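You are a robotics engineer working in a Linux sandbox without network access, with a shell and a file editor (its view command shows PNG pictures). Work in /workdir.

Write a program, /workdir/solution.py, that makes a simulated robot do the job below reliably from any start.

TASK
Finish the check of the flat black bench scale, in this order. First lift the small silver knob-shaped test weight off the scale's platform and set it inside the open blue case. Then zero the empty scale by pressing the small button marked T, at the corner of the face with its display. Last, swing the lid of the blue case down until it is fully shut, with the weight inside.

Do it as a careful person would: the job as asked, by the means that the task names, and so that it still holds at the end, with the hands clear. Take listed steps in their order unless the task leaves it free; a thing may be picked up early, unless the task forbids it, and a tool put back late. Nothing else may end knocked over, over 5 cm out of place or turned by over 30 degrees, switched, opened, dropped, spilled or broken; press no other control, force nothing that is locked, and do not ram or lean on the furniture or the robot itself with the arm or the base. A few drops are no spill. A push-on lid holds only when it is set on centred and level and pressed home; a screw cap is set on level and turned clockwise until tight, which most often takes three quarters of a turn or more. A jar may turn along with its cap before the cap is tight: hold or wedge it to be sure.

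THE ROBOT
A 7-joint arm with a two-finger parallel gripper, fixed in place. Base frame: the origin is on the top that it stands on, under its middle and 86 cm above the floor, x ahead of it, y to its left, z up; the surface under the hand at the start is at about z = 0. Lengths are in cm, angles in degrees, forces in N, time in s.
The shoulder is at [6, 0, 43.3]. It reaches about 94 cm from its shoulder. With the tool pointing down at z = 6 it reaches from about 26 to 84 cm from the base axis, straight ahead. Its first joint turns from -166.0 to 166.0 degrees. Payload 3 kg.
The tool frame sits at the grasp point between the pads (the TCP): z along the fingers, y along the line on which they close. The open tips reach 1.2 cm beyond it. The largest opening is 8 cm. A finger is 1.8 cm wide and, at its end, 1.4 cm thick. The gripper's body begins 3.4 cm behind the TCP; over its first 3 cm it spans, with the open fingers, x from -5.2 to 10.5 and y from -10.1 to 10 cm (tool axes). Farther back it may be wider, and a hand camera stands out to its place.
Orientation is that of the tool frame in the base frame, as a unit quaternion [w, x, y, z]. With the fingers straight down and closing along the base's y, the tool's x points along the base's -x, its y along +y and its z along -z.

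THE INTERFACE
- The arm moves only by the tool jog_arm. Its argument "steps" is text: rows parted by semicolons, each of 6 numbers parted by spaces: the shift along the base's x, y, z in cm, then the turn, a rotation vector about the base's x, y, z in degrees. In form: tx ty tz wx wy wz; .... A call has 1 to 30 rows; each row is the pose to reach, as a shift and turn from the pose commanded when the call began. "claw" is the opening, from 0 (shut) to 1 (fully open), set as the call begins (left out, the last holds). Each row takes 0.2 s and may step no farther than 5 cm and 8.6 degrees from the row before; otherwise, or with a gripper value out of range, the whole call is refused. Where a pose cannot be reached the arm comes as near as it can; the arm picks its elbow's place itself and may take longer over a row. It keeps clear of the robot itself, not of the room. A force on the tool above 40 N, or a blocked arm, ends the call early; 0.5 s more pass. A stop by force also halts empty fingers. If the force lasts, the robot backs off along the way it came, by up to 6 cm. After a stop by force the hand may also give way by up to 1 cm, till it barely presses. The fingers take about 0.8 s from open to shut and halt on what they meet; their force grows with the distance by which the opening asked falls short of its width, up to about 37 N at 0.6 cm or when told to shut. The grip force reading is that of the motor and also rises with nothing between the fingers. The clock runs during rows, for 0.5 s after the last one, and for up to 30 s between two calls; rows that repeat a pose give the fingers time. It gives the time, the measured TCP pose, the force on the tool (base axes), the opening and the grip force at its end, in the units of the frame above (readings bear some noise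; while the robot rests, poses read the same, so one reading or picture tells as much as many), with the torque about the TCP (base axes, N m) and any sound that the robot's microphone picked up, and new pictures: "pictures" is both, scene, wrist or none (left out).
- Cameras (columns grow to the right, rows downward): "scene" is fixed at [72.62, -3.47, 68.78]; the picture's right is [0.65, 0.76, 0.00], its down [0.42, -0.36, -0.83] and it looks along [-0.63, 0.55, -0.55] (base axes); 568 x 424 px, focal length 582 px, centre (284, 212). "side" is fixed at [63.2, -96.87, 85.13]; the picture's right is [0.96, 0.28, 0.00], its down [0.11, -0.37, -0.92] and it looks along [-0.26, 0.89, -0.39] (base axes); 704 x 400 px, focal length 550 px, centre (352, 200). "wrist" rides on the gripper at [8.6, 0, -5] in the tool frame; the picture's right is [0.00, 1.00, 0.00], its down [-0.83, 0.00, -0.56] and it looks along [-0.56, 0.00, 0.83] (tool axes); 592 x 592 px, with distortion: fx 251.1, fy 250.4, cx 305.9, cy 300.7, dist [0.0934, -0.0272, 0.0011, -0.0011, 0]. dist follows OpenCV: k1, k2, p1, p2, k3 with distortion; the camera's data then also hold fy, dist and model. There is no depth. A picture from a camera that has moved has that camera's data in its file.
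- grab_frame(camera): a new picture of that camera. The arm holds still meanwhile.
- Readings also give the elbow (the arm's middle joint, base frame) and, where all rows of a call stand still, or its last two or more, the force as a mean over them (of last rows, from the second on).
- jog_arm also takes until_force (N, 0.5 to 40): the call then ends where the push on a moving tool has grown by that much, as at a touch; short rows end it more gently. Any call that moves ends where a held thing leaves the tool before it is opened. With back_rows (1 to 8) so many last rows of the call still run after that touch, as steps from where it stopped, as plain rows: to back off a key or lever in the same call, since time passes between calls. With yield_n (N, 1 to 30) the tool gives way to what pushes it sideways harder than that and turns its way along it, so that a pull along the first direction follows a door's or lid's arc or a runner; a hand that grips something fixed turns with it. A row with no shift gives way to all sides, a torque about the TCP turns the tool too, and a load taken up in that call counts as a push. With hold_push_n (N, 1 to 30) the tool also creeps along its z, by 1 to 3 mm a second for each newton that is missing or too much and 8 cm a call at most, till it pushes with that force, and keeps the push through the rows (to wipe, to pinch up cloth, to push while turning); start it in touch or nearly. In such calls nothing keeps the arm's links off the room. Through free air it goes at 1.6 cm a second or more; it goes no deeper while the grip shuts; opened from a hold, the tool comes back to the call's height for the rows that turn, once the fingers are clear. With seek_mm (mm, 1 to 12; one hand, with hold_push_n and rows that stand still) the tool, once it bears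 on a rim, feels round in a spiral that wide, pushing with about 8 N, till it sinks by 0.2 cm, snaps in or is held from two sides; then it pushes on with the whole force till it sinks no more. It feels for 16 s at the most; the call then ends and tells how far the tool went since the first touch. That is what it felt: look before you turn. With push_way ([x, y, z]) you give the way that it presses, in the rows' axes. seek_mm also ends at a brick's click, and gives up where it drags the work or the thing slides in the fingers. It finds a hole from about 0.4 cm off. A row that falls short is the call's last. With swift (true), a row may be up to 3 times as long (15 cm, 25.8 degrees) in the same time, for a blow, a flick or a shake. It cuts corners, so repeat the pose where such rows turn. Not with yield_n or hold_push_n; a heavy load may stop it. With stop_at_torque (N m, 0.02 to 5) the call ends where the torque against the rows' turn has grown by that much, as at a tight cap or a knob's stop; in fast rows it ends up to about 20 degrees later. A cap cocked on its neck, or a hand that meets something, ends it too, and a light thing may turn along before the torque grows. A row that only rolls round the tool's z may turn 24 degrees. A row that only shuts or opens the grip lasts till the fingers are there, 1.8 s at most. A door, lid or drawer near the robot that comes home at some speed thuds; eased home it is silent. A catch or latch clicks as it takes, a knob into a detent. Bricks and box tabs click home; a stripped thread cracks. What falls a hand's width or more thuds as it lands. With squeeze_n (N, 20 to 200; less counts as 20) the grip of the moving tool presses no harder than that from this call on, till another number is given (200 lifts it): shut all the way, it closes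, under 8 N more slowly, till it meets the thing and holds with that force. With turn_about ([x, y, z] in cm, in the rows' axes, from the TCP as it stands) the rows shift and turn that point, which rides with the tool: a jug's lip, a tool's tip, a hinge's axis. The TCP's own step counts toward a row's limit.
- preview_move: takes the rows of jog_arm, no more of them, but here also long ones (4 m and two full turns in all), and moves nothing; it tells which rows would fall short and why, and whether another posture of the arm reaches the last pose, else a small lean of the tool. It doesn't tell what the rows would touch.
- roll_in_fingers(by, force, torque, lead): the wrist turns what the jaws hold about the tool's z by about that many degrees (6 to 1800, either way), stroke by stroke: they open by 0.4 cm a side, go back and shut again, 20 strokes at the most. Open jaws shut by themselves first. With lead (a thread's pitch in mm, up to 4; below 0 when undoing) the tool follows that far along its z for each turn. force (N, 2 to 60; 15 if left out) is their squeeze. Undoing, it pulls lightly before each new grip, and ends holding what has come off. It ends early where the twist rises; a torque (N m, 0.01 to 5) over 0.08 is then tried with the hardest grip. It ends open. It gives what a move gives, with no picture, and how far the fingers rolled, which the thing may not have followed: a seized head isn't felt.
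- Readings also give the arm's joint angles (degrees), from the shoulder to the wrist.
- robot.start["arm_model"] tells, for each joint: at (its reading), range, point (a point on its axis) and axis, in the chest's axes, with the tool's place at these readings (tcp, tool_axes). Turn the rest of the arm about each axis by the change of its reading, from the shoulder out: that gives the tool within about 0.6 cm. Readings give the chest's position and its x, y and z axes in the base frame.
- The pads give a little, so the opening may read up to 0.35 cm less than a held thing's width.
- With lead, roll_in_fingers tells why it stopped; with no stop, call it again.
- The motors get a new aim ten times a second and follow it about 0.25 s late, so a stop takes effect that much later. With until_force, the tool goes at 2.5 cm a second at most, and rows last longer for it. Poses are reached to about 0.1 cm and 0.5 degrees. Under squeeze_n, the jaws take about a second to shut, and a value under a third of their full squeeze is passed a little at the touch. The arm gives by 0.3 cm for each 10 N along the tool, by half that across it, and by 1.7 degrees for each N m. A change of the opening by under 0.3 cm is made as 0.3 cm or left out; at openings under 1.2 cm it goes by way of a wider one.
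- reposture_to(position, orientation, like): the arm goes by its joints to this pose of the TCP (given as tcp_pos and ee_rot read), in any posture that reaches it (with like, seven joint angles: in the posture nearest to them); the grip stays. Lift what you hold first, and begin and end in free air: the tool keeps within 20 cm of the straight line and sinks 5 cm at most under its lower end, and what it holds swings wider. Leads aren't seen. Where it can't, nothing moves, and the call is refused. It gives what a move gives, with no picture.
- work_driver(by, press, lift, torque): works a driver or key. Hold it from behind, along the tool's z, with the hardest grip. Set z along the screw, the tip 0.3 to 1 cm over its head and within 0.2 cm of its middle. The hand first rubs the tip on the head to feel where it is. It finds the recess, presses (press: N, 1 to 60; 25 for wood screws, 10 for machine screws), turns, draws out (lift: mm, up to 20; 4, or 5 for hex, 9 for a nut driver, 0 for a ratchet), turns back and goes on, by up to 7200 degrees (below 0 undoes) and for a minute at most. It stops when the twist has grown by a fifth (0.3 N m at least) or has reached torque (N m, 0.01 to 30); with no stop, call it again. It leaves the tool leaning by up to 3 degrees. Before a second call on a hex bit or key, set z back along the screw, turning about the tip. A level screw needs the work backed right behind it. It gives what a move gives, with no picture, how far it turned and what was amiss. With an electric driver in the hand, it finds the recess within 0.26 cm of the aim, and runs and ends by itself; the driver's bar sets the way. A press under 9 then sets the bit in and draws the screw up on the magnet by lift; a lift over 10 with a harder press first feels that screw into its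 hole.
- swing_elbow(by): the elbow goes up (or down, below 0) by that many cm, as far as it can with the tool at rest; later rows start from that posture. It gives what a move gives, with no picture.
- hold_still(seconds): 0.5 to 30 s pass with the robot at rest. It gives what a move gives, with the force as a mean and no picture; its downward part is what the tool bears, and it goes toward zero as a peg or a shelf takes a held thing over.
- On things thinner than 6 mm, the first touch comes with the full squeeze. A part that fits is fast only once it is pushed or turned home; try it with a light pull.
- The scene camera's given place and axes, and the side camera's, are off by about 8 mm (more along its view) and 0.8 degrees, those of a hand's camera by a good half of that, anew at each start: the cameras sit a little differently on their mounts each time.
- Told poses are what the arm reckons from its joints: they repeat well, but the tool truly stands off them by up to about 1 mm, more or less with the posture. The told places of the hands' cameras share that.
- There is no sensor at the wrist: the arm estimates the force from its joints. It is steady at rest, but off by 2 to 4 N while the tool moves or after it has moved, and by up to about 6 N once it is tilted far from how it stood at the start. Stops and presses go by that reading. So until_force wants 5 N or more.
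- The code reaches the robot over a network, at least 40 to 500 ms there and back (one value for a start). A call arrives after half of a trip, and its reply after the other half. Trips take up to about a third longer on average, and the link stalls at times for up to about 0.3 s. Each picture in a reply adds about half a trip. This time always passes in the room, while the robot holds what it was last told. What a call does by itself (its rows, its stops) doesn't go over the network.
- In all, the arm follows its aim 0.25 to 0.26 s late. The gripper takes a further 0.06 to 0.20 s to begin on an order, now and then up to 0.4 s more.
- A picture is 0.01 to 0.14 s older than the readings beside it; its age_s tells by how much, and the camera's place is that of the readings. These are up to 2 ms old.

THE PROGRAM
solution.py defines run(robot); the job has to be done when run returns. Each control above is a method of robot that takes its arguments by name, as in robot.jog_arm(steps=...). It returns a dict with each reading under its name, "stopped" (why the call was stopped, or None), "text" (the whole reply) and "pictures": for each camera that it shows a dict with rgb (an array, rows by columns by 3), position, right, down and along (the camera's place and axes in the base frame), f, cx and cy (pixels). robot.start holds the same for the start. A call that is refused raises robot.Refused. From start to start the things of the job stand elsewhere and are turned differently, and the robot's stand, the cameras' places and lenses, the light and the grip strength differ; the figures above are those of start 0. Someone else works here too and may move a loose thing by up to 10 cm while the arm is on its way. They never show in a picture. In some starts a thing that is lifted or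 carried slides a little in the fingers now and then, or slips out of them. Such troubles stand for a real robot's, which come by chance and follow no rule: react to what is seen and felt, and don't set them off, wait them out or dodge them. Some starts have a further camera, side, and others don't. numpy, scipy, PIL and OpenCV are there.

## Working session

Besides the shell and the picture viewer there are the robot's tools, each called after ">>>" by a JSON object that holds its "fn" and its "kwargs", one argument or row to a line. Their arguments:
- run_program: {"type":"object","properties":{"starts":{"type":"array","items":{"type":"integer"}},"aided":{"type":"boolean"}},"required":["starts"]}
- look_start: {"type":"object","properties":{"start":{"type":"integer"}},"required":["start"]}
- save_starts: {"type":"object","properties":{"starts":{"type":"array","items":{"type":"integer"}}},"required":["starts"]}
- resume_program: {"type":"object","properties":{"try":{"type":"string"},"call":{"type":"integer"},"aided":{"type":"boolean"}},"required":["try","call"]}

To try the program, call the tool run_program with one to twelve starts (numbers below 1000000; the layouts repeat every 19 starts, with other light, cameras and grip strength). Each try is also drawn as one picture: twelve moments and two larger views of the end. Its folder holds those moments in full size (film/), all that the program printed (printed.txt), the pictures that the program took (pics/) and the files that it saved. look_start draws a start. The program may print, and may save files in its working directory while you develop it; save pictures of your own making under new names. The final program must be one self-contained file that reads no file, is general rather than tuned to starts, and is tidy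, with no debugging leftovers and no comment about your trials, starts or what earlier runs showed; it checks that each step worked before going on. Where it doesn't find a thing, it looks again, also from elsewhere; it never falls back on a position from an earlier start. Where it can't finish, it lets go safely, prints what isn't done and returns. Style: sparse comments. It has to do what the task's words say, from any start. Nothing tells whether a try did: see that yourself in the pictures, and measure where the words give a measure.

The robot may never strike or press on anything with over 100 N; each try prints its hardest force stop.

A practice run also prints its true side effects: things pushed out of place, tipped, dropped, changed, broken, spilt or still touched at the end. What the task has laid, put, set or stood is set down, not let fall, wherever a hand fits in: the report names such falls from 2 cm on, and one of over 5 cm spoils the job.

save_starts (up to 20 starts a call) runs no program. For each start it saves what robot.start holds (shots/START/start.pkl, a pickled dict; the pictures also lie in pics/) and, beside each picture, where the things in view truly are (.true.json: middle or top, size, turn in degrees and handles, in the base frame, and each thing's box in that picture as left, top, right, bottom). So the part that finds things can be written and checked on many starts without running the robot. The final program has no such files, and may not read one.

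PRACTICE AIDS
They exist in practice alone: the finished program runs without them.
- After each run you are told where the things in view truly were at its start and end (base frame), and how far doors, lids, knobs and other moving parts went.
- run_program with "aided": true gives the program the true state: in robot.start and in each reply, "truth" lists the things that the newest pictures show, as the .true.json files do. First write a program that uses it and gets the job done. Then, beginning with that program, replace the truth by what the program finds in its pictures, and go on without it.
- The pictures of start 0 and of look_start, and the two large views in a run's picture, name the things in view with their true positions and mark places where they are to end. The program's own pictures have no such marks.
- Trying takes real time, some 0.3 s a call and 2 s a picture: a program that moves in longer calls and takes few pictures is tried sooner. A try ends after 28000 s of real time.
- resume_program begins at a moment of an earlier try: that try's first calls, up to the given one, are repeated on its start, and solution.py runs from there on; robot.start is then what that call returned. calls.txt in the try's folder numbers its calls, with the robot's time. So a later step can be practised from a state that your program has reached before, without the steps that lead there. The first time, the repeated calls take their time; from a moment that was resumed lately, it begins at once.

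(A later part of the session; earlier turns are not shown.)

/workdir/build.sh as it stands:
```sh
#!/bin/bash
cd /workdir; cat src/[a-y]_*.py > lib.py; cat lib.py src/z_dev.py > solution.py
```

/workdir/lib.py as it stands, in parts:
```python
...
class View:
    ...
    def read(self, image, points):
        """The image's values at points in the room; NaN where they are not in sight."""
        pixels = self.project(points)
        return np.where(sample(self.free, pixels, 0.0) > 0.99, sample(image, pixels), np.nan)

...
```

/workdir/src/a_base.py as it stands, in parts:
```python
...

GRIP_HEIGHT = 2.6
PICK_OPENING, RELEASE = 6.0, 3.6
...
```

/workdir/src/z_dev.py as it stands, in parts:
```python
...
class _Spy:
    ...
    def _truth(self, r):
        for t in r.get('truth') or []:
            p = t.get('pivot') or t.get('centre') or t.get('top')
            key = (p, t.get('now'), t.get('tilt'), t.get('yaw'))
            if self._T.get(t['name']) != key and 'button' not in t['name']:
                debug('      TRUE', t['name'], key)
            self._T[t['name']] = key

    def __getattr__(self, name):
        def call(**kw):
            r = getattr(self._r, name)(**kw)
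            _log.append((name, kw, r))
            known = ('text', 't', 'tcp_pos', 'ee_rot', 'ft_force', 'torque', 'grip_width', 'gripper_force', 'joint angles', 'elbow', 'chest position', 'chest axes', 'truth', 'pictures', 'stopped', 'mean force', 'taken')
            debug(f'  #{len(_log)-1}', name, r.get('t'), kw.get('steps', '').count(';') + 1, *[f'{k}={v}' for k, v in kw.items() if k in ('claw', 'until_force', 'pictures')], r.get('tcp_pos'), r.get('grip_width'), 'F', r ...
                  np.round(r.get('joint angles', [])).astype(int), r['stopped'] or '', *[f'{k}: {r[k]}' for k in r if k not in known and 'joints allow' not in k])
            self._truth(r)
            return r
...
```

>>> {"fn": "run_program", "kwargs": {
  "starts": [2,13],
  "aided": true
}}

```text
start 2: the program ran to its end; ended at 118 s after 43 calls; force stops 0; side effects: none; picture: runs/005_start2/film.png
truly, at the start (base frame, cm): cabinet knob middle [19.8, 31.4, 3.2], turned -51.0 degrees; lunch box top [39.5, 47.9, 0.4], turned 47.0 degrees; tint scale tare button middle [25.4, 30.9, 1.9], slid to -0.0 (shut 0.0, open 0.2); lunch box lid middle [31.4, 55.6, 11.0], turned to 105.0 degrees (shut 0.0, open 105.0); tint scale middle [15.4, 33.1, 0.9], turned 45.0 degrees; electrical tape roll middle [28.3, 21.2, 1.0], turned -135.0 degrees; lunch box middle [39.5, 47.9, 2.2], turned 47.0 degrees
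truly, at the end (base frame, cm): cabinet knob middle [37.5, 45.7, 1.8], turned 0.0 degrees; lunch box top [39.6, 47.9, 0.4], turned 47.0 degrees; tint scale tare button middle [25.4, 30.9, 1.9], slid to -0.0 (shut 0.0, open 0.2); lunch box lid middle [39.7, 47.7, 6.7], turned to -0.0 degrees (shut 0.0, open 105.0); tint scale middle [15.4, 33.1, 0.9], turned 45.0 degrees; lunch box middle [39.6, 47.9, 2.2], turned 47.0 degrees; electrical tape roll middle [28.3, 21.2, 1.0], turned -135.0 degrees
truly, parts that move: tint scale tare button slides from 0 (shut) to 2 (open) mm: -0 at the start, -0 to 1.6 on the way, -0 at the end; lunch box lid turns from 0 (shut) to 105 (open) degrees: 105 at the start, -0 to 105 on the way, -0 at the end

start 13: the program ran to its end; ended at 119 s after 48 calls; force stops 0; side effects: none; picture: runs/005_start13/film.png
truly, at the start (base frame, cm): cabinet knob middle [10.3, 41.1, 3.2], turned 88.0 degrees; lunch box top [24.4, 60.5, 0.4], turned -51.0 degrees; tint scale tare button middle [25.4, 30.9, 1.9], slid to -0.0 (shut 0.0, open 0.2); lunch box lid middle [33.1, 67.5, 11.0], turned to 105.0 degrees (shut 0.0, open 105.0); electrical tape roll middle [28.3, 21.2, 1.0], turned -135.0 degrees; tint scale middle [15.4, 33.1, 0.9], turned 45.0 degrees; lunch box middle [24.4, 60.5, 2.2], turned -51.0 degrees
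truly, at the end (base frame, cm): cabinet knob middle [21.2, 58.1, 1.8], turned 37.0 degrees; lunch box top [21.2, 58.2, 0.4], turned -52.0 degrees; tint scale tare button middle [25.4, 30.9, 1.9], slid to -0.0 (shut 0.0, open 0.2); lunch box lid middle [21.0, 58.0, 6.7], turned to -0.0 degrees (shut 0.0, open 105.0); tint scale middle [15.4, 33.1, 0.9], turned 45.0 degrees; lunch box middle [21.2, 58.2, 2.2], turned -52.0 degrees; electrical tape roll middle [28.3, 21.2, 1.0], turned -135.0 degrees
truly, parts that move: tint scale tare button slides from 0 (shut) to 2 (open) mm: -0 at the start, -0 to 1.5 on the way, -0 at the end; lunch box lid turns from 0 (shut) to 105 (open) degrees: 105 at the start, -0 to 105 on the way, -0 at the end
```

```bash
cd /workdir && cut -c1-260 runs/005_start13/debug.txt
```

```text
      TRUE cabinet knob ([10.3, 41.1, 3.2], None, 0, 88.0)
      TRUE lunch box ([24.4, 60.5, 0.4], None, None, -51.0)
      TRUE lunch box lid ([29.9, 64.9, 4.5], 105.0, None, None)
      TRUE electrical tape roll ([28.3, 21.2, 1.0], None, 0, -135.0)
      TRUE tint scale ([15.4, 33.1, 0.9], None, 0, 45.0)
      TRUE lunch box ([24.4, 60.5, 2.2], None, 0, -51.0)
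identify [15.31 33.58 45.49] [ 24.39  60.76 309.11 105.48] {'scale': 0.88, 'case': 0.86} {'scene': [1.67, 0.75, -0.33, -0.97, 0.57, -0.68], 'wrist': [-0.09, -0.12, -0.24, -0.15, 0.15, -0.14], 'side': [0.25, 0.36, 1.04, -0.44, -0.12, -0.24]}
  #1 reposture_to 11.20 1 [18.91, 44.48, 26.96] 8.01 F [1.6, -1.0, -0.3] [ 57   2  16 144  -1  34  60] 
      TRUE lunch box ([24.4, 60.5, 0.4], None, None, -51.0)
      TRUE lunch box ([24.4, 60.5, 2.2], None, 0, -51.0)
  #2 jog_arm 12.00 1 claw=1.0 [18.98, 44.44, 27.09] 8.01 F [1.1, -1.0, -0.8] [ 57   1  16 144  -1  35  60] 
      TRUE lunch box ([24.4, 60.5, 0.4], None, None, -51.0)
      TRUE lunch box ([24.4, 60.5, 2.2], None, 0, -51.0)
  #3 jog_arm 13.00 2 pictures=both [18.98, 44.44, 27.07] 8.01 F [0.9, -1.0, -0.7] [ 57   1  16 144  -1  35  60] 
      TRUE lunch box ([24.4, 60.5, 0.4], None, None, -51.0)
      TRUE lunch box ([24.4, 60.5, 2.2], None, 0, -51.0)
  #4 jog_arm 15.50 9 claw=1.0 [18.94, 44.46, 26.98] 8.01 F [-0.5, -0.3, -0.5] [ 56   2  18 144   0  35   0] 
      TRUE lunch box ([24.4, 60.5, 0.4], None, None, -51.0)
      TRUE lunch box ([24.4, 60.5, 2.2], None, 0, -51.0)
  #5 jog_arm 16.50 2 pictures=both [18.92, 44.46, 26.98] 8.01 F [-0.4, -0.2, -0.4] [ 56   2  18 144  -1  35   1] 
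      TRUE lunch box ([24.4, 60.5, 0.4], None, None, -51.0)
      TRUE lunch box ([24.4, 60.5, 2.2], None, 0, -51.0)
  #6 jog_arm 19.10 9 claw=1.0 [18.99, 44.45, 26.96] 8.01 F [0.7, -1.0, 0.2] [ 54   1  20 144  -1  34 -60] 
      TRUE lunch box ([24.4, 60.5, 0.4], None, None, -51.0)
      TRUE lunch box ([24.4, 60.5, 2.2], None, 0, -51.0)
  #7 jog_arm 20.10 2 pictures=both [18.98, 44.45, 26.97] 8.01 F [0.6, -0.9, 0.1] [ 54   1  20 144  -1  34 -60] 
      TRUE lunch box ([24.4, 60.5, 0.4], None, None, -51.0)
      TRUE lunch box ([24.4, 60.5, 2.2], None, 0, -51.0)
  #8 grab_frame None 1 None None F None [] 
      TRUE lunch box ([24.4, 60.5, 0.4], None, None, -51.0)
      TRUE lunch box ([24.4, 60.5, 2.2], None, 0, -51.0)
identify [15.36 33.14 44.97] [ 24.36  60.37 308.93 105.39] {'scale': 0.87, 'case': 0.91} {'scene': [0.64, 1.04, -0.44, -1.05, 0.17, -0.57], 'wrist': [-0.47, 0.17, -0.39, -0.38, 0.48, 0.0], 'side': [0.06, 0.91, 1.03, -0.62, -0.15, -0.27]}
edges [(array([0.71, 0.71, 0.  ]), np.float64(69.49034837591358), True), (array([-0.71,  0.71,  0.  ]), np.float64(37.44824390762005), True), (array([ 0.71, -0.71,  0.  ]), np.float64(16.551756092379936), False)]
weight on scale 0.943959
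weight [10.21 41.    1.8 ] [10.21 41.14  1.8 ] 0.97
pick [10.21 41.14  4.4  75.    0.    0.  ] place (array([24.36, 60.37,  3.  , 38.93,  0.  ,  0.  ]), np.float64(0.028520190081637763)) 0.50
route 0 0.27
  #9 jog_arm 39.60 9 claw=0.75 [10.22, 41.1, 10.41] 5.99 F [1.0, -1.2, 1.2] [ 79  25   3 150 -11   6  18] 
      TRUE lunch box ([24.4, 60.5, 0.4], None, None, -51.0)
      TRUE lunch box ([24.4, 60.5, 2.2], None, 0, -51.0)
  #10 jog_arm 40.60 2 pictures=both [10.21, 41.1, 10.44] 5.99 F [1.1, -1.1, 1.1] [ 79  25   3 150 -12   6  18] 
      TRUE lunch box ([24.4, 60.5, 0.4], None, None, -51.0)
      TRUE lunch box ([24.4, 60.5, 2.2], None, 0, -51.0)
locate [15.44 33.22 44.68] [ 24.38  60.33 308.87 105.35] {'scale': 0.88, 'case': 0.92}
weight on scale 0.709334
weight [10.26 41.17  1.8 ] [10.28 41.2   1.8 ] 0.83
  #11 jog_arm 42.10 3 [10.3, 41.23, 7.36] 5.99 F [-0.3, -1.2, 0.7] [ 81  31   1 147 -12   2  18] 
      TRUE lunch box ([24.4, 60.5, 0.4], None, None, -51.0)
      TRUE lunch box ([24.4, 60.5, 2.2], None, 0, -51.0)
  #12 jog_arm 44.30 8 until_force=8.0 [10.23, 41.19, 4.45] 5.99 F [-0.2, -0.1, -0.1] [ 82  37   0 145 -12  -2  19] 
      TRUE lunch box ([24.4, 60.5, 0.4], None, None, -51.0)
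      TRUE lunch box ([24.4, 60.5, 2.2], None, 0, -51.0)
  #13 jog_arm 47.80 5 claw=0.0 [10.23, 41.18, 4.44] 1.26 F [-0.2, 0.1, 0.0] [ 82  37   0 145 -12  -2  19] 
      TRUE cabinet knob ([10.2, 41.1, 3.2], None, 0, 87.0)
      TRUE lunch box ([24.4, 60.5, 0.4], None, None, -51.0)
      TRUE lunch box ([24.4, 60.5, 2.2], None, 0, -51.0)
width 1.26
  #14 jog_arm 49.20 4 [10.28, 41.24, 7.92] 1.15 F [0.6, -0.7, -0.7] [ 80  30   1 148 -12   2  18] 
      TRUE cabinet knob ([10.3, 41.3, 6.6], None, 2, 73.0)
      TRUE lunch box ([24.4, 60.5, 0.4], None, None, -51.0)
      TRUE lunch box ([24.4, 60.5, 2.2], None, 0, -51.0)
  #15 jog_arm 50.10 2 pictures=both [10.28, 41.2, 7.88] 1.15 F [0.8, -0.9, -0.8] [ 80  30   1 148 -12   2  18] 
      TRUE cabinet knob ([10.3, 41.2, 6.5], None, 2, 73.0)
      TRUE lunch box ([24.4, 60.5, 0.4], None, None, -51.0)
      TRUE lunch box ([24.4, 60.5, 2.2], None, 0, -51.0)
locate [15.43 33.2  44.65] [ 24.35  60.4  308.89 105.34] {'scale': 0.9, 'case': 0.92}
route 0 0.33
carry 2 0.33 0.33
  #16 jog_arm 54.70 16 [24.33, 60.38, 7.91] 1.15 F [0.1, -1.9, 0.6] [ 74  48   0 105   1  28  33] 
      TRUE cabinet knob ([24.4, 60.4, 6.2], None, 1, 39.0)
      TRUE lunch box ([24.4, 60.5, 0.4], None, None, -51.0)
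      TRUE lunch box ([24.4, 60.5, 2.2], None, 0, -51.0)
  #17 jog_arm 55.70 2 pictures=both [24.31, 60.43, 7.9] 1.15 F [0.3, -1.1, 0.5] [ 74  48   0 104   1  28  33] 
      TRUE lunch box ([24.4, 60.5, 0.4], None, None, -51.0)
      TRUE lunch box ([24.4, 60.5, 2.2], None, 0, -51.0)
locate [15.35 33.13 45.24] [ 24.42  60.46 308.95 104.84] {'scale': 0.9, 'case': 0.81}
width 1.15
  #18 jog_arm 58.50 10 until_force=8.0 [24.37, 60.39, 4.21] 1.15 F [0.4, -0.3, -0.8] [ 74  53  -1 101   1  26  34] 
      TRUE cabinet knob ([24.4, 60.4, 2.5], None, 1, 38.0)
      TRUE lunch box ([24.4, 60.5, 0.4], None, None, -51.0)
      TRUE lunch box ([24.4, 60.5, 2.2], None, 0, -51.0)
  #19 jog_arm 60.30 9 until_force=6.0 [24.38, 60.38, 3.46] 1.15 F [0.3, 0.4, 1.9] [ 74  54  -1 101   1  26  34] stopped in row 6: the force on the tool changed by as much as was asked; the commanded pose now lies on the row's line, as far along as the tool got
      TRUE cabinet knob ([24.4, 60.4, 1.8], None, 1, 38.0)
      TRUE lunch box ([24.4, 60.5, 0.4], None, None, -51.0)
      TRUE lunch box ([24.4, 60.5, 2.2], None, 0, -51.0)
set down True 0.46
  #20 jog_arm 62.60 5 claw=0.45 [24.38, 60.38, 3.45] 3.64 F [0.3, 0.5, 1.4] [ 74  54  -1 101   1  26  34] 
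      TRUE cabinet knob ([24.4, 60.4, 1.8], None, 0, 38.0)
      TRUE lunch box ([24.4, 60.5, 0.4], None, None, -51.0)
      TRUE lunch box ([24.4, 60.5, 2.2], None, 0, -51.0)
  #21 jog_arm 64.20 5 [24.34, 60.32, 10.45] 3.64 F [0.4, -0.3, 0.6] [ 74  44  -1 106   0  30  34] 
      TRUE lunch box ([24.4, 60.5, 0.4], None, None, -51.0)
      TRUE lunch box ([24.4, 60.5, 2.2], None, 0, -51.0)
  #22 jog_arm 65.20 2 pictures=both [24.34, 60.33, 10.43] 3.64 F [0.3, -0.3, 0.7] [ 74  44  -1 106   0  30  34] 
      TRUE lunch box ([24.4, 60.5, 0.4], None, None, -51.0)
      TRUE lunch box ([24.4, 60.5, 2.2], None, 0, -51.0)
locate [15.35 33.13 45.24] [ 24.39  60.44 308.95 105.05] {'scale': 0.9, 'case': 0.9}
press [25.33 30.98  3.3  60.    0.    0.  ] 0.02
route 0 0.39
  #23 jog_arm 68.70 12 claw=0.0 [25.37, 30.98, 9.27] 0.00 F [1.5, 0.1, -0.7] [ 56  25  -1 157 -11  -2   6] 
      TRUE lunch box ([24.4, 60.5, 0.4], None, None, -51.0)
      TRUE lunch box ([24.4, 60.5, 2.2], None, 0, -51.0)
  #24 jog_arm 69.70 2 pictures=both [25.36, 31.0, 9.27] 0.00 F [1.1, 0.1, -0.7] [ 56  25  -1 157 -11  -2   6] 
      TRUE lunch box ([24.4, 60.5, 0.4], None, None, -51.0)
      TRUE lunch box ([24.4, 60.5, 2.2], None, 0, -51.0)
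locate [15.33 33.31 45.19] [ 24.39  60.32 308.91 105.38] {'scale': 0.73, 'case': 0.93}
press [25.3  31.15  3.3  60.    0.    0.  ] 0.02
route 0 0.09
  #25 jog_arm 71.10 2 claw=0.0 [25.28, 31.16, 6.3] 0.00 F [0.6, -0.5, 0.2] [ 57  31  -1 154 -11  -6   7] 
      TRUE lunch box ([24.4, 60.5, 0.4], None, None, -51.0)
      TRUE lunch box ([24.4, 60.5, 2.2], None, 0, -51.0)
  #26 jog_arm 72.90 6 until_force=8.0 [25.31, 31.11, 4.17] 0.00 F [0.0, 1.0, -0.5] [ 58  36  -3 152 -10  -8   7] 
      TRUE lunch box ([24.4, 60.5, 0.4], None, None, -51.0)
      TRUE lunch box ([24.4, 60.5, 2.2], None, 0, -51.0)
  #27 jog_arm 75.10 8 until_force=6.0 [25.29, 31.18, 3.11] 0.00 F [-0.1, -0.8, 2.6] [ 59  38  -3 151 -10 -10   7] stopped in row 8: the force on the tool changed by as much as was asked; the commanded pose now lies on the row's line, as far along as the tool g
      TRUE lunch box ([24.4, 60.5, 0.4], None, None, -51.0)
      TRUE lunch box ([24.4, 60.5, 2.2], None, 0, -51.0)
tare True -0.19 1
  #28 jog_arm 76.70 5 [25.29, 31.12, 9.21] 0.00 F [1.0, 0.0, -1.0] [ 57  25  -1 157 -10  -2   7] 
      TRUE lunch box ([24.4, 60.5, 0.4], None, None, -51.0)
      TRUE lunch box ([24.4, 60.5, 2.2], None, 0, -51.0)
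  #29 jog_arm 77.70 2 pictures=both [25.29, 31.12, 9.19] 0.00 F [0.9, -0.1, -0.8] [ 57  25  -1 157 -10  -2   7] 
      TRUE lunch box ([24.4, 60.5, 0.4], None, None, -51.0)
      TRUE lunch box ([24.4, 60.5, 2.2], None, 0, -51.0)
locate [15.31 33.29 45.22] [ 24.38  60.32 308.91 105.43] {'scale': 0.72, 'case': 0.92}
hook [np.float64(7.5), np.float64(0.0), np.float64(42.0), np.float64(0.0)] [ 40.17  63.43  18.05  38.91   0.   -42.  ] 17.58
hook [np.float64(3.0), np.float64(0.0), np.float64(34.0), np.float64(0.0)] [ 35.19  65.2   17.76  38.91   0.   -34.  ] 3.93
slide 17.58 3.93 [  0.     0.06 198.5    0.17]
route 0 0.36
  #30 jog_arm 81.20 11 claw=0.0 [21.28, 57.87, 8.78] 0.00 F [-0.1, -0.8, 0.9] [ 76  43  -1 112   1  25  36] 
      TRUE lunch box ([24.4, 60.5, 0.4], None, None, -51.0)
      TRUE lunch box ([24.4, 60.5, 2.2], None, 0, -51.0)
  #31 jog_arm 84.30 13 until_force=8.0 [21.29, 57.8, 3.84] 0.00 F [-0.3, 0.1, 1.0] [ 75  50   0 109   1  21  36] 
      TRUE lunch box ([24.4, 60.5, 0.4], None, None, -51.0)
      TRUE lunch box ([24.4, 60.5, 2.2], None, 0, -51.0)
  #32 jog_arm 87.30 12 until_force=10.0 [17.75, 54.97, 3.8] 0.00 F [2.4, 0.2, -0.5] [ 78  47   0 117   1  16  38] 
      TRUE cabinet knob ([21.9, 58.4, 1.8], None, 0, 38.0)
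      TRUE lunch box ([21.9, 58.5, 0.4], None, None, -51.0)
      TRUE lunch box lid ([27.5, 62.9, 4.5], 105.0, None, None)
      TRUE lunch box ([21.9, 58.5, 2.2], None, 0, -51.0)
  #33 jog_arm 89.80 9 [18.66, 55.71, 9.81] 0.00 F [0.4, -0.4, -0.7] [ 78  38  -1 119   0  22  38] 
      TRUE lunch box ([21.9, 58.5, 0.4], None, None, -51.0)
      TRUE lunch box ([21.9, 58.5, 2.2], None, 0, -51.0)
  #34 jog_arm 90.80 2 pictures=both [18.64, 55.71, 9.79] 0.00 F [0.1, -0.6, -0.4] [ 78  38  -1 119   0  22  38] 
      TRUE lunch box ([21.9, 58.5, 0.4], None, None, -51.0)
      TRUE lunch box ([21.9, 58.5, 2.2], None, 0, -51.0)
locate [15.38 33.16 44.98] [ 23.91  60.02 309.03 105.43] {'scale': 0.91, 'case': 0.21}
   other case [ 21.89  58.39 308.56 105.21] {'scale': 0.0, 'case': 0.78}
hook [np.float64(0.0), np.float64(0.0), np.float64(34.0), np.float64(0.0)] [ 33.18  67.39  17.78  38.56   0.   -34.  ] 3.82
route 5 0.45
  #35 jog_arm 95.00 14 claw=0.0 [30.94, 65.66, 21.93] 0.00 F [0.4, 0.7, 0.8] [ 94  40 -28 110 -26   7  63] 
      TRUE lunch box ([21.9, 58.5, 0.4], None, None, -51.0)
      TRUE lunch box ([21.9, 58.5, 2.2], None, 0, -51.0)
  #36 jog_arm 96.00 2 pictures=both [30.97, 65.63, 21.92] 0.00 F [1.1, 0.8, 1.2] [ 94  40 -28 110 -26   7  63] 
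      TRUE lunch box ([21.9, 58.5, 0.4], None, None, -51.0)
      TRUE lunch box ([21.9, 58.5, 2.2], None, 0, -51.0)
  #37 grab_frame None 1 None None F None [] 
      TRUE lunch box ([21.9, 58.5, 0.4], None, None, -51.0)
      TRUE lunch box ([21.9, 58.5, 2.2], None, 0, -51.0)
locate [15.35 33.13 45.24] [ 21.93  58.52 308.67 105.13] {'scale': 0.92, 'case': 0.87}
hook [np.float64(3.0), np.float64(0.0), np.float64(34.0), np.float64(0.0)] [ 35.06  65.19  17.79  38.67   0.   -34.  ] 3.86
route 0 0.09
  #38 jog_arm 97.60 2 claw=0.0 [32.9, 63.45, 21.95] 0.00 F [-0.6, 1.2, 0.3] [ 93  38 -29 114 -27   3  62] 
      TRUE lunch box ([21.9, 58.5, 0.4], None, None, -51.0)
      TRUE lunch box ([21.9, 58.5, 2.2], None, 0, -51.0)
  #39 jog_arm 100.80 13 until_force=7.0 [35.05, 65.17, 17.76] 0.00 F [-0.6, 0.9, 1.0] [ 88  46 -25 106 -25   3  61] 
      TRUE lunch box ([21.9, 58.5, 0.4], None, None, -51.0)
      TRUE lunch box ([21.9, 58.5, 2.2], None, 0, -51.0)
  #40 jog_arm 105.00 18 [26.45, 58.34, 15.79] 0.00 F [0.5, 0.5, -0.7] [ 65  36   6 111  -7  34  36]  heard: click
      TRUE cabinet knob ([21.2, 58.1, 1.8], None, 0, 37.0)
      TRUE lunch box ([21.2, 58.1, 0.4], None, None, -52.0)
      TRUE lunch box lid ([26.8, 62.5, 4.5], -0.0, None, None)
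      TRUE lunch box ([21.2, 58.1, 2.2], None, 0, -52.0)
  #41 jog_arm 106.00 2 [26.44, 58.31, 19.71] 0.00 F [1.0, 0.5, 0.1] [ 64  31   7 112  -6  37  36] 
      TRUE lunch box ([21.2, 58.1, 0.4], None, None, -52.0)
      TRUE lunch box ([21.2, 58.1, 2.2], None, 0, -52.0)
  #42 jog_arm 107.10 2 pictures=both [26.46, 58.32, 19.71] 0.00 F [1.0, 0.2, 0.3] [ 64  31   7 112  -6  38  36] 
      TRUE lunch box ([21.2, 58.1, 0.4], None, None, -52.0)
      TRUE lunch box ([21.2, 58.1, 2.2], None, 0, -52.0)
locate [15.35 33.13 45.26] [ 21.33  58.28 307.93   1.61] {'scale': 0.9, 'case': 0.79}
shut [ 21.33  58.28 307.93   1.61] 1
press [18.57 56.13  8.7  75.    0.    0.  ] 0.03
route 0 0.18
  #43 jog_arm 109.20 6 claw=0.0 [18.61, 56.15, 12.76] 0.00 F [2.1, -0.2, 0.9] [ 64  36  13 119 -16  26  13] 
      TRUE lunch box ([21.2, 58.1, 0.4], None, None, -52.0)
      TRUE lunch box ([21.2, 58.1, 2.2], None, 0, -52.0)
  #44 jog_arm 111.20 7 until_force=8.0 [18.58, 56.09, 10.22] 0.00 F [0.1, -0.9, 1.4] [ 64  39  11 118 -17  24  14] 
      TRUE lunch box ([21.2, 58.1, 0.4], None, None, -52.0)
      TRUE lunch box ([21.2, 58.1, 2.2], None, 0, -52.0)
  #45 jog_arm 113.90 11 until_force=6.0 [18.57, 56.15, 8.63] 0.00 F [0.3, -0.7, 1.7] [ 66  41  10 117 -18  23  15] stopped in row 11: the force on the tool changed by as much as was asked; the commanded pose now lies on the row's line, as far along as the tool
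      TRUE lunch box ([21.2, 58.2, 0.4], None, None, -52.0)
      TRUE lunch box lid ([26.8, 62.6, 4.5], -0.0, None, None)
      TRUE lunch box ([21.2, 58.2, 2.2], None, 0, -52.0)
lid press True -0.07 1
  #46 jog_arm 115.50 5 [18.57, 56.12, 14.69] 0.00 F [0.9, -0.5, -0.4] [ 63  33  13 120 -16  28  13] 
      TRUE lunch box ([21.2, 58.2, 0.4], None, None, -52.0)
      TRUE lunch box ([21.2, 58.2, 2.2], None, 0, -52.0)
route 0 0.27
  #47 jog_arm 117.80 8 claw=1.0 [17.67, 43.17, 27.06] 8.01 F [1.0, 0.3, 0.3] [ 53  -1  22 147   1  34  -1] 
      TRUE lunch box ([21.2, 58.2, 0.4], None, None, -52.0)
      TRUE lunch box ([21.2, 58.2, 2.2], None, 0, -52.0)
  #48 jog_arm 118.80 2 pictures=both [17.66, 43.2, 27.03] 8.01 F [0.9, 0.2, 0.4] [ 53  -1  22 147   1  34  -1] 
      TRUE lunch box ([21.2, 58.2, 0.4], None, None, -52.0)
      TRUE lunch box ([21.2, 58.2, 2.2], None, 0, -52.0)
locate [15.34 33.18 44.81] [ 21.22  58.02 308.23   1.18] {'scale': 0.89, 'case': 0.83}
cpu 30.26
```

View /workdir/runs/005_start13/film.png

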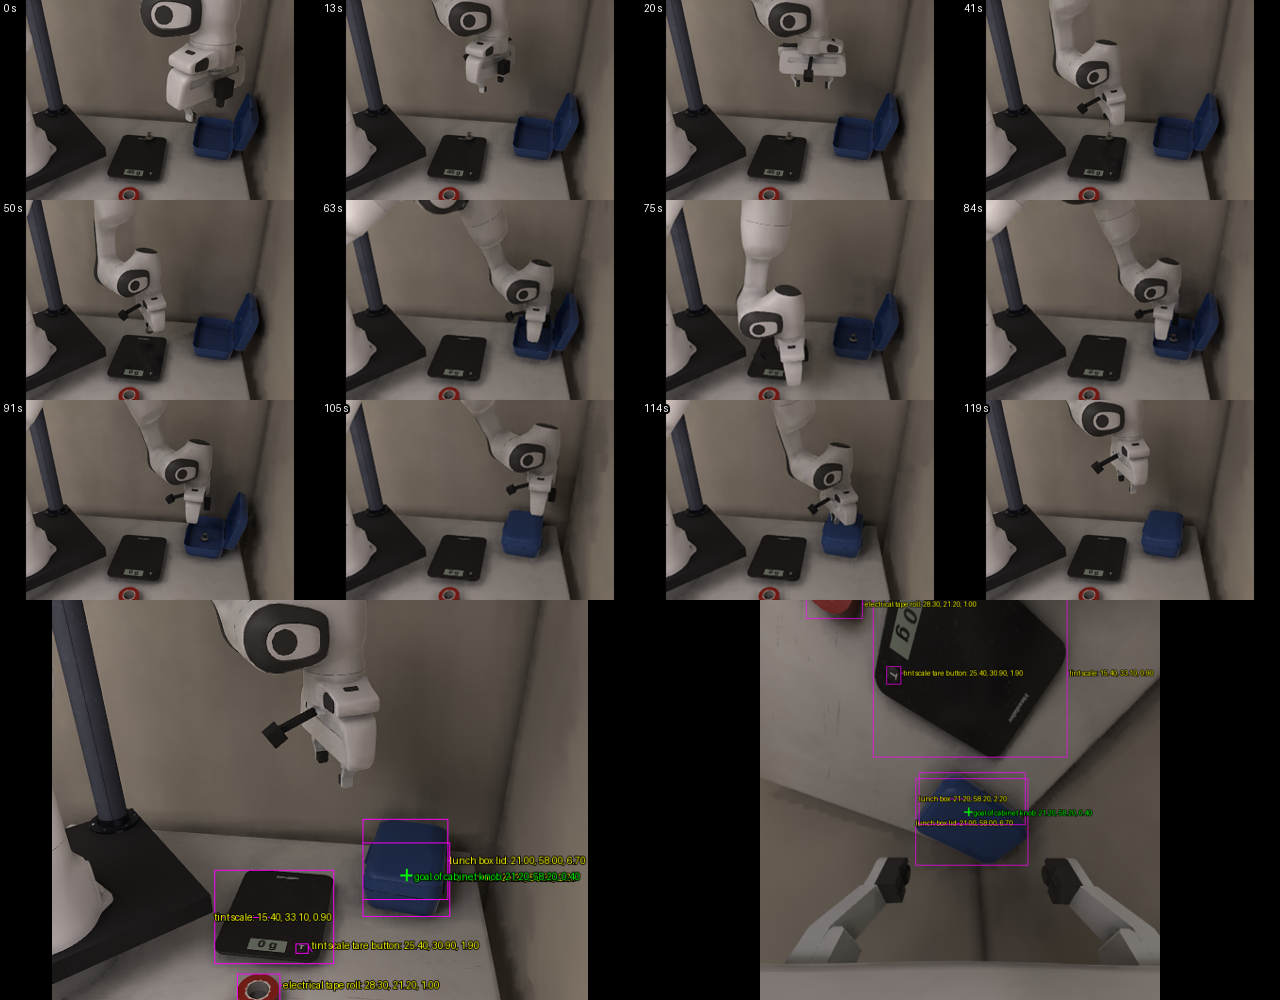

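```bash
cd /workdir && python - <<'E'
def sub(f,a,b):
    s=open(f).read(); assert a in s,(f,a); open(f,'w').write(s.replace(a,b))
sub('src/z_dev.py',"            p = t.get('pivot')","            if t['name'] == 'lunch box' and 'top' not in t:\n                continue\n            p = t.get('pivot')")
sub('src/z_dev.py',"r['stopped'] or ''","(r['stopped'] or '')[:90]")
sub('src/a_base.py',"GRIP_HEIGHT = 2.6","GRIP_HEIGHT = 2.45")
E
./build.sh
```

```text
(no output)
```

>>> {"fn": "run_program", "kwargs": {
  "starts": [0,1,3,4,5,6,7,8,9,10,11,12],
  "aided": true
}}

```text
start 0: the program ran to its end; ended at 131 s after 49 calls; force stops 0; side effects: none; picture: runs/006_start0/film.png
truly, at the start (base frame, cm): cabinet knob middle [7.8, 45.7, 3.2], turned 87.0 degrees; lunch box top [33.4, 58.3, 0.4], turned 97.0 degrees; tint scale tare button middle [25.4, 38.0, 1.9], slid to -0.0 (shut 0.0, open 0.2); lunch box lid middle [22.3, 56.9, 11.0], turned to 105.0 degrees (shut 0.0, open 105.0); tint scale middle [15.4, 40.2, 0.9], turned 45.0 degrees; electrical tape roll middle [28.3, 28.3, 1.0], turned -135.0 degrees
truly, at the end (base frame, cm): cabinet knob middle [33.4, 58.2, 1.8], turned -173.0 degrees; lunch box top [33.4, 58.3, 0.4], turned 97.0 degrees; tint scale tare button middle [25.4, 38.0, 1.9], slid to -0.0 (shut 0.0, open 0.2); lunch box lid middle [33.7, 58.4, 6.7], turned to -0.0 degrees (shut 0.0, open 105.0); tint scale middle [15.4, 40.2, 0.9], turned 45.0 degrees; lunch box middle [33.4, 58.3, 2.2], turned 97.0 degrees; electrical tape roll middle [28.3, 28.3, 1.0], turned -135.0 degrees
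truly, parts that move: tint scale tare button slides from 0 (shut) to 2 (open) mm: -0 at the start, -0 to 1.6 on the way, -0 at the end; lunch box lid turns from 0 (shut) to 105 (open) degrees: 105 at the start, -0 to 105 on the way, -0 at the end

start 1: the program ran to its end; ended at 129 s after 54 calls; force stops 0; side effects: none; picture: runs/006_start1/film.png
truly, at the start (base frame, cm): cabinet knob middle [9.6, 37.3, 3.2], turned 162.0 degrees; lunch box top [31.0, 52.9, 0.4], turned -48.0 degrees; tint scale tare button middle [28.9, 34.5, 1.9], slid to -0.0 (shut 0.0, open 0.2); lunch box lid middle [39.3, 60.4, 11.0], turned to 105.0 degrees (shut 0.0, open 105.0)
truly, at the end (base frame, cm): cabinet knob middle [28.6, 50.7, 1.8], turned 105.0 degrees; lunch box top [28.7, 50.9, 0.4], turned -49.0 degrees; tint scale tare button middle [28.9, 34.5, 1.9], slid to -0.0 (shut 0.0, open 0.2); lunch box lid middle [28.5, 50.7, 6.7], turned to -0.0 degrees (shut 0.0, open 105.0); tint scale middle [19.0, 36.6, 0.9], turned 45.0 degrees; lunch box middle [28.7, 50.9, 2.2], turned -49.0 degrees; electrical tape roll middle [31.8, 24.7, 1.0], turned -135.0 degrees
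truly, parts that move: tint scale tare button slides from 0 (shut) to 2 (open) mm: -0 at the start, -0 to 1.6 on the way, -0 at the end; lunch box lid turns from 0 (shut) to 105 (open) degrees: 105 at the start, -0 to 105 on the way, -0 at the end

start 3: the program ran to its end; ended at 141 s after 47 calls; force stops 0; side effects: none; picture: runs/006_start3/film.png
truly, at the start (base frame, cm): cabinet knob middle [22.2, 40.3, 3.2], turned -44.0 degrees; lunch box top [37.7, 55.1, 0.4], turned 115.0 degrees; tint scale tare button middle [25.4, 38.0, 1.9], slid to -0.0 (shut 0.0, open 0.2); lunch box lid middle [27.6, 50.3, 11.0], turned to 105.0 degrees (shut 0.0, open 105.0); electrical tape roll middle [28.3, 28.3, 1.0], turned -135.0 degrees
truly, at the end (base frame, cm): cabinet knob middle [39.3, 52.3, 1.8], turned 89.0 degrees; lunch box top [37.7, 55.1, 0.4], turned 115.0 degrees; tint scale tare button middle [25.4, 38.0, 1.9], slid to -0.0 (shut 0.0, open 0.2); lunch box lid middle [37.9, 55.2, 6.7], turned to -0.0 degrees (shut 0.0, open 105.0); tint scale middle [15.4, 40.2, 0.9], turned 45.0 degrees; lunch box middle [37.7, 55.1, 2.2], turned 115.0 degrees; electrical tape roll middle [28.3, 28.3, 1.0], turned -135.0 degrees
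truly, parts that move: tint scale tare button slides from 0 (shut) to 2 (open) mm: -0 at the start, -0 to 1.6 on the way, -0 at the end; lunch box lid turns from 0 (shut) to 105 (open) degrees: 105 at the start, -0 to 105 on the way, -0 at the end

start 4: the program ran to its end; ended at 125 s after 43 calls; force stops 0; side effects: none; picture: runs/006_start4/film.png
truly, at the start (base frame, cm): cabinet knob middle [20.4, 44.9, 3.2], turned 10.0 degrees; lunch box top [28.4, 62.9, 0.4], turned -107.0 degrees; tint scale tare button middle [25.4, 38.0, 1.9], slid to -0.0 (shut 0.0, open 0.2); lunch box lid middle [39.1, 59.7, 11.0], turned to 105.0 degrees (shut 0.0, open 105.0); tint scale middle [15.4, 40.2, 0.9], turned 45.0 degrees; lunch box middle [28.4, 62.9, 2.2], turned -107.0 degrees; electrical tape roll middle [28.3, 28.3, 1.0], turned -135.0 degrees
truly, at the end (base frame, cm): tint scale tare button middle [25.4, 38.0, 1.9], slid to -0.0 (shut 0.0, open 0.2); lunch box lid middle [28.2, 63.0, 6.7], turned to -0.0 degrees (shut 0.0, open 105.0); tint scale middle [15.4, 40.2, 0.9], turned 45.0 degrees; lunch box middle [28.4, 63.0, 2.2], turned -107.0 degrees; electrical tape roll middle [28.3, 28.3, 1.0], turned -135.0 degrees
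truly, parts that move: tint scale tare button slides from 0 (shut) to 2 (open) mm: -0 at the start, -0 to 1.5 on the way, -0 at the end; lunch box lid turns from 0 (shut) to 105 (open) degrees: 105 at the start, -0 to 105 on the way, -0 at the end

start 5: the program ran to its end; ended at 149 s after 47 calls; force stops 0; side effects: none; picture: runs/006_start5/film.png
truly, at the start (base frame, cm): cabinet knob middle [23.3, 33.5, 3.2], turned 131.0 degrees; lunch box top [35.7, 53.1, 0.4], turned 176.0 degrees; tint scale tare button middle [28.9, 34.5, 1.9], slid to -0.0 (shut 0.0, open 0.2); lunch box lid middle [34.8, 42.0, 11.0], turned to 105.0 degrees (shut 0.0, open 105.0); tint scale middle [19.0, 36.7, 0.9], turned 45.0 degrees; electrical tape roll middle [31.8, 24.8, 1.0], turned -135.0 degrees
truly, at the end (base frame, cm): tint scale tare button middle [28.9, 34.5, 1.9], slid to -0.0 (shut 0.0, open 0.2); lunch box lid middle [35.7, 53.4, 6.7], turned to -0.0 degrees (shut 0.0, open 105.0); tint scale middle [19.0, 36.7, 0.9], turned 45.0 degrees; lunch box middle [35.7, 53.2, 2.2], turned 175.0 degrees; electrical tape roll middle [31.8, 24.8, 1.0], turned -135.0 degrees
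truly, parts that move: tint scale tare button slides from 0 (shut) to 2 (open) mm: -0 at the start, -0 to 1.5 on the way, -0 at the end; lunch box lid turns from 0 (shut) to 105 (open) degrees: 105 at the start, -0 to 105 on the way, -0 at the end

start 6: the program ran to its end; ended at 137 s after 46 calls; force stops 0; side effects: none; picture: runs/006_start6/film.png
truly, at the start (base frame, cm): cabinet knob middle [14.4, 36.5, 3.2], turned 53.0 degrees; lunch box top [39.4, 53.1, 0.4], turned 135.0 degrees; tint scale tare button middle [25.4, 38.0, 1.9], slid to -0.0 (shut 0.0, open 0.2); lunch box lid middle [31.5, 45.2, 11.0], turned to 105.0 degrees (shut 0.0, open 105.0); tint scale middle [15.4, 40.2, 0.9], turned 45.0 degrees; electrical tape roll middle [28.3, 28.3, 1.0], turned -135.0 degrees; lunch box middle [39.4, 53.1, 2.2], turned 135.0 degrees
truly, at the end (base frame, cm): cabinet knob middle [40.5, 54.1, 1.8], turned -11.0 degrees; tint scale tare button middle [25.4, 38.0, 1.9], slid to -0.0 (shut 0.0, open 0.2); lunch box lid middle [39.6, 53.4, 6.7], turned to -0.0 degrees (shut 0.0, open 105.0); tint scale middle [15.4, 40.2, 0.9], turned 45.0 degrees; lunch box middle [39.4, 53.2, 2.2], turned 135.0 degrees; electrical tape roll middle [28.3, 28.3, 1.0], turned -135.0 degrees
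truly, parts that move: tint scale tare button slides from 0 (shut) to 2 (open) mm: -0 at the start, -0 to 1.6 on the way, -0 at the end; lunch box lid turns from 0 (shut) to 105 (open) degrees: 105 at the start, -0 to 105 on the way, -0 at the end

start 7: the program ran to its end; ended at 141 s after 50 calls; force stops 0; side effects: none; picture: runs/006_start7/film.png
truly, at the start (base frame, cm): cabinet knob middle [28.0, 20.7, 3.2], turned 35.0 degrees; lunch box top [57.7, 23.1, 0.4], turned -97.0 degrees; tint scale tare button middle [39.8, 3.9, 1.9], slid to -0.0 (shut 0.0, open 0.2); lunch box lid middle [68.8, 21.7, 11.0], turned to 105.0 degrees (shut 0.0, open 105.0); tint scale middle [34.3, 12.5, 0.9], turned 0.0 degrees
truly, at the end (base frame, cm): cabinet knob middle [53.9, 23.9, 1.8], turned -10.0 degrees; lunch box top [54.1, 23.9, 0.4], turned -100.0 degrees; tint scale tare button middle [39.8, 3.9, 1.9], slid to -0.0 (shut 0.0, open 0.2); lunch box lid middle [53.8, 23.9, 6.7], turned to -0.0 degrees (shut 0.0, open 105.0); tint scale middle [34.3, 12.5, 0.9], turned 0.0 degrees; lunch box middle [54.1, 23.9, 2.2], turned -100.0 degrees; electrical tape roll middle [35.0, -5.0, 1.0], turned 180.0 degrees
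truly, parts that move: tint scale tare button slides from 0 (shut) to 2 (open) mm: -0 at the start, -0 to 1.6 on the way, -0 at the end; lunch box lid turns from 0 (shut) to 105 (open) degrees: 105 at the start, -0 to 105 on the way, -0 at the end

start 8: the program ran to its end; ended at 123 s after 45 calls; force stops 0; side effects: none; picture: runs/006_start8/film.png
truly, at the start (base frame, cm): cabinet knob middle [25.8, 35.1, 3.2], turned 149.0 degrees; lunch box top [34.2, 54.7, 0.4], turned 6.0 degrees; tint scale tare button middle [28.9, 34.5, 1.9], slid to -0.0 (shut 0.0, open 0.2); lunch box lid middle [33.0, 65.9, 11.0], turned to 105.0 degrees (shut 0.0, open 105.0); tint scale middle [19.0, 36.7, 0.9], turned 45.0 degrees
truly, at the end (base frame, cm): tint scale tare button middle [28.9, 34.5, 1.9], slid to -0.0 (shut 0.0, open 0.2); lunch box lid middle [34.3, 54.5, 6.7], turned to -0.0 degrees (shut 0.0, open 105.0); tint scale middle [19.0, 36.7, 0.9], turned 45.0 degrees; lunch box middle [34.2, 54.7, 2.2], turned 6.0 degrees; electrical tape roll middle [31.8, 24.8, 1.0], turned -135.0 degrees
truly, parts that move: tint scale tare button slides from 0 (shut) to 2 (open) mm: -0 at the start, -0 to 1.7 on the way, -0 at the end; lunch box lid turns from 0 (shut) to 105 (open) degrees: 105 at the start, -0 to 105 on the way, -0 at the end

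start 9: the program ran to its end; ended at 129 s after 49 calls; force stops 0; side effects: none; picture: runs/006_start9/film.png
truly, at the start (base frame, cm): cabinet knob middle [8.6, 37.3, 3.2], turned -66.0 degrees; lunch box top [43.7, 48.4, 0.4], turned -40.0 degrees; tint scale tare button middle [25.4, 38.0, 1.9], slid to -0.0 (shut 0.0, open 0.2); lunch box lid middle [50.8, 57.0, 11.0], turned to 105.0 degrees (shut 0.0, open 105.0); tint scale middle [15.4, 40.2, 0.9], turned 45.0 degrees; electrical tape roll middle [28.3, 28.3, 1.0], turned -135.0 degrees
truly, at the end (base frame, cm): cabinet knob middle [41.1, 45.3, 1.8], turned -114.0 degrees; lunch box top [41.3, 45.4, 0.4], turned -39.0 degrees; tint scale tare button middle [25.4, 38.0, 1.9], slid to -0.0 (shut 0.0, open 0.2); lunch box lid middle [41.2, 45.2, 6.7], turned to -0.0 degrees (shut 0.0, open 105.0); tint scale middle [15.4, 40.2, 0.9], turned 45.0 degrees; electrical tape roll middle [28.3, 28.3, 1.0], turned -135.0 degrees; lunch box middle [41.3, 45.4, 2.2], turned -39.0 degrees
truly, parts that move: tint scale tare button slides from 0 (shut) to 2 (open) mm: -0 at the start, -0 to 1.6 on the way, -0 at the end; lunch box lid turns from 0 (shut) to 105 (open) degrees: 105 at the start, -0 to 105 on the way, -0 at the end

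start 10: the program ran to its end; ended at 116 s after 45 calls; force stops 0; side effects: none; picture: runs/006_start10/film.png
truly, at the start (base frame, cm): cabinet knob middle [16.7, 44.6, 3.2], turned -9.0 degrees; lunch box top [37.5, 47.5, 0.4], turned -66.0 degrees; tint scale tare button middle [28.9, 34.5, 1.9], slid to -0.0 (shut 0.0, open 0.2); lunch box lid middle [47.8, 52.0, 11.0], turned to 105.0 degrees (shut 0.0, open 105.0); electrical tape roll middle [31.8, 24.8, 1.0], turned -135.0 degrees
truly, at the end (base frame, cm): cabinet knob middle [37.5, 47.4, 1.8], turned -36.0 degrees; lunch box top [37.5, 47.5, 0.4], turned -66.0 degrees; tint scale tare button middle [28.9, 34.5, 1.9], slid to -0.0 (shut 0.0, open 0.2); lunch box lid middle [37.2, 47.4, 6.7], turned to -0.0 degrees (shut 0.0, open 105.0); tint scale middle [19.0, 36.7, 0.9], turned 45.0 degrees; lunch box middle [37.5, 47.5, 2.2], turned -66.0 degrees; electrical tape roll middle [31.8, 24.8, 1.0], turned -135.0 degrees
truly, parts that move: tint scale tare button slides from 0 (shut) to 2 (open) mm: -0 at the start, -0 to 1.6 on the way, -0 at the end; lunch box lid turns from 0 (shut) to 105 (open) degrees: 105 at the start, -0 to 105 on the way, -0 at the end

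start 11: the program ran to its end; ended at 149 s after 47 calls; force stops 0; side effects: none; picture: runs/006_start11/film.png
truly, at the start (base frame, cm): cabinet knob middle [11.4, 40.0, 3.2], turned -28.0 degrees; lunch box top [46.0, 43.2, 0.4], turned 146.0 degrees; tint scale tare button middle [25.4, 38.0, 1.9], slid to -0.0 (shut 0.0, open 0.2); lunch box lid middle [39.7, 34.0, 11.0], turned to 105.0 degrees (shut 0.0, open 105.0); tint scale middle [15.4, 40.2, 0.9], turned 45.0 degrees; electrical tape roll middle [28.3, 28.3, 1.0], turned -135.0 degrees; lunch box middle [46.0, 43.2, 2.2], turned 146.0 degrees
truly, at the end (base frame, cm): cabinet knob middle [46.1, 43.0, 1.8], turned 92.0 degrees; lunch box top [46.0, 43.2, 0.4], turned 146.0 degrees; tint scale tare button middle [25.4, 38.0, 1.9], slid to -0.0 (shut 0.0, open 0.2); lunch box lid middle [46.2, 43.5, 6.7], turned to -0.0 degrees (shut 0.0, open 105.0); tint scale middle [15.4, 40.2, 0.9], turned 45.0 degrees; electrical tape roll middle [28.3, 28.3, 1.0], turned -135.0 degrees; lunch box middle [46.0, 43.2, 2.2], turned 146.0 degrees
truly, parts that move: tint scale tare button slides from 0 (shut) to 2 (open) mm: -0 at the start, -0 to 1.7 on the way, -0 at the end; lunch box lid turns from 0 (shut) to 105 (open) degrees: 105 at the start, -0 to 105 on the way, -0 at the end

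start 12: the program ran to its end; ended at 118 s after 45 calls; force stops 0; side effects: none; picture: runs/006_start12/film.png
truly, at the start (base frame, cm): cabinet knob middle [20.9, 39.1, 3.2], turned -146.0 degrees; lunch box top [26.7, 61.8, 0.4], turned -108.0 degrees; tint scale tare button middle [25.4, 38.0, 1.9], slid to -0.0 (shut 0.0, open 0.2); lunch box lid middle [37.3, 58.3, 11.0], turned to 105.0 degrees (shut 0.0, open 105.0); tint scale middle [15.4, 40.2, 0.9], turned 45.0 degrees
truly, at the end (base frame, cm): tint scale tare button middle [25.4, 38.0, 1.9], slid to -0.0 (shut 0.0, open 0.2); lunch box lid middle [26.5, 61.9, 6.7], turned to -0.0 degrees (shut 0.0, open 105.0); tint scale middle [15.4, 40.2, 0.9], turned 45.0 degrees; lunch box middle [26.7, 61.9, 2.2], turned -108.0 degrees; electrical tape roll middle [28.3, 28.3, 1.0], turned -135.0 degrees
truly, parts that move: tint scale tare button slides from 0 (shut) to 2 (open) mm: -0 at the start, -0 to 1.5 on the way, -0 at the end; lunch box lid turns from 0 (shut) to 105 (open) degrees: 105 at the start, -0 to 105 on the way, -0 at the end
```

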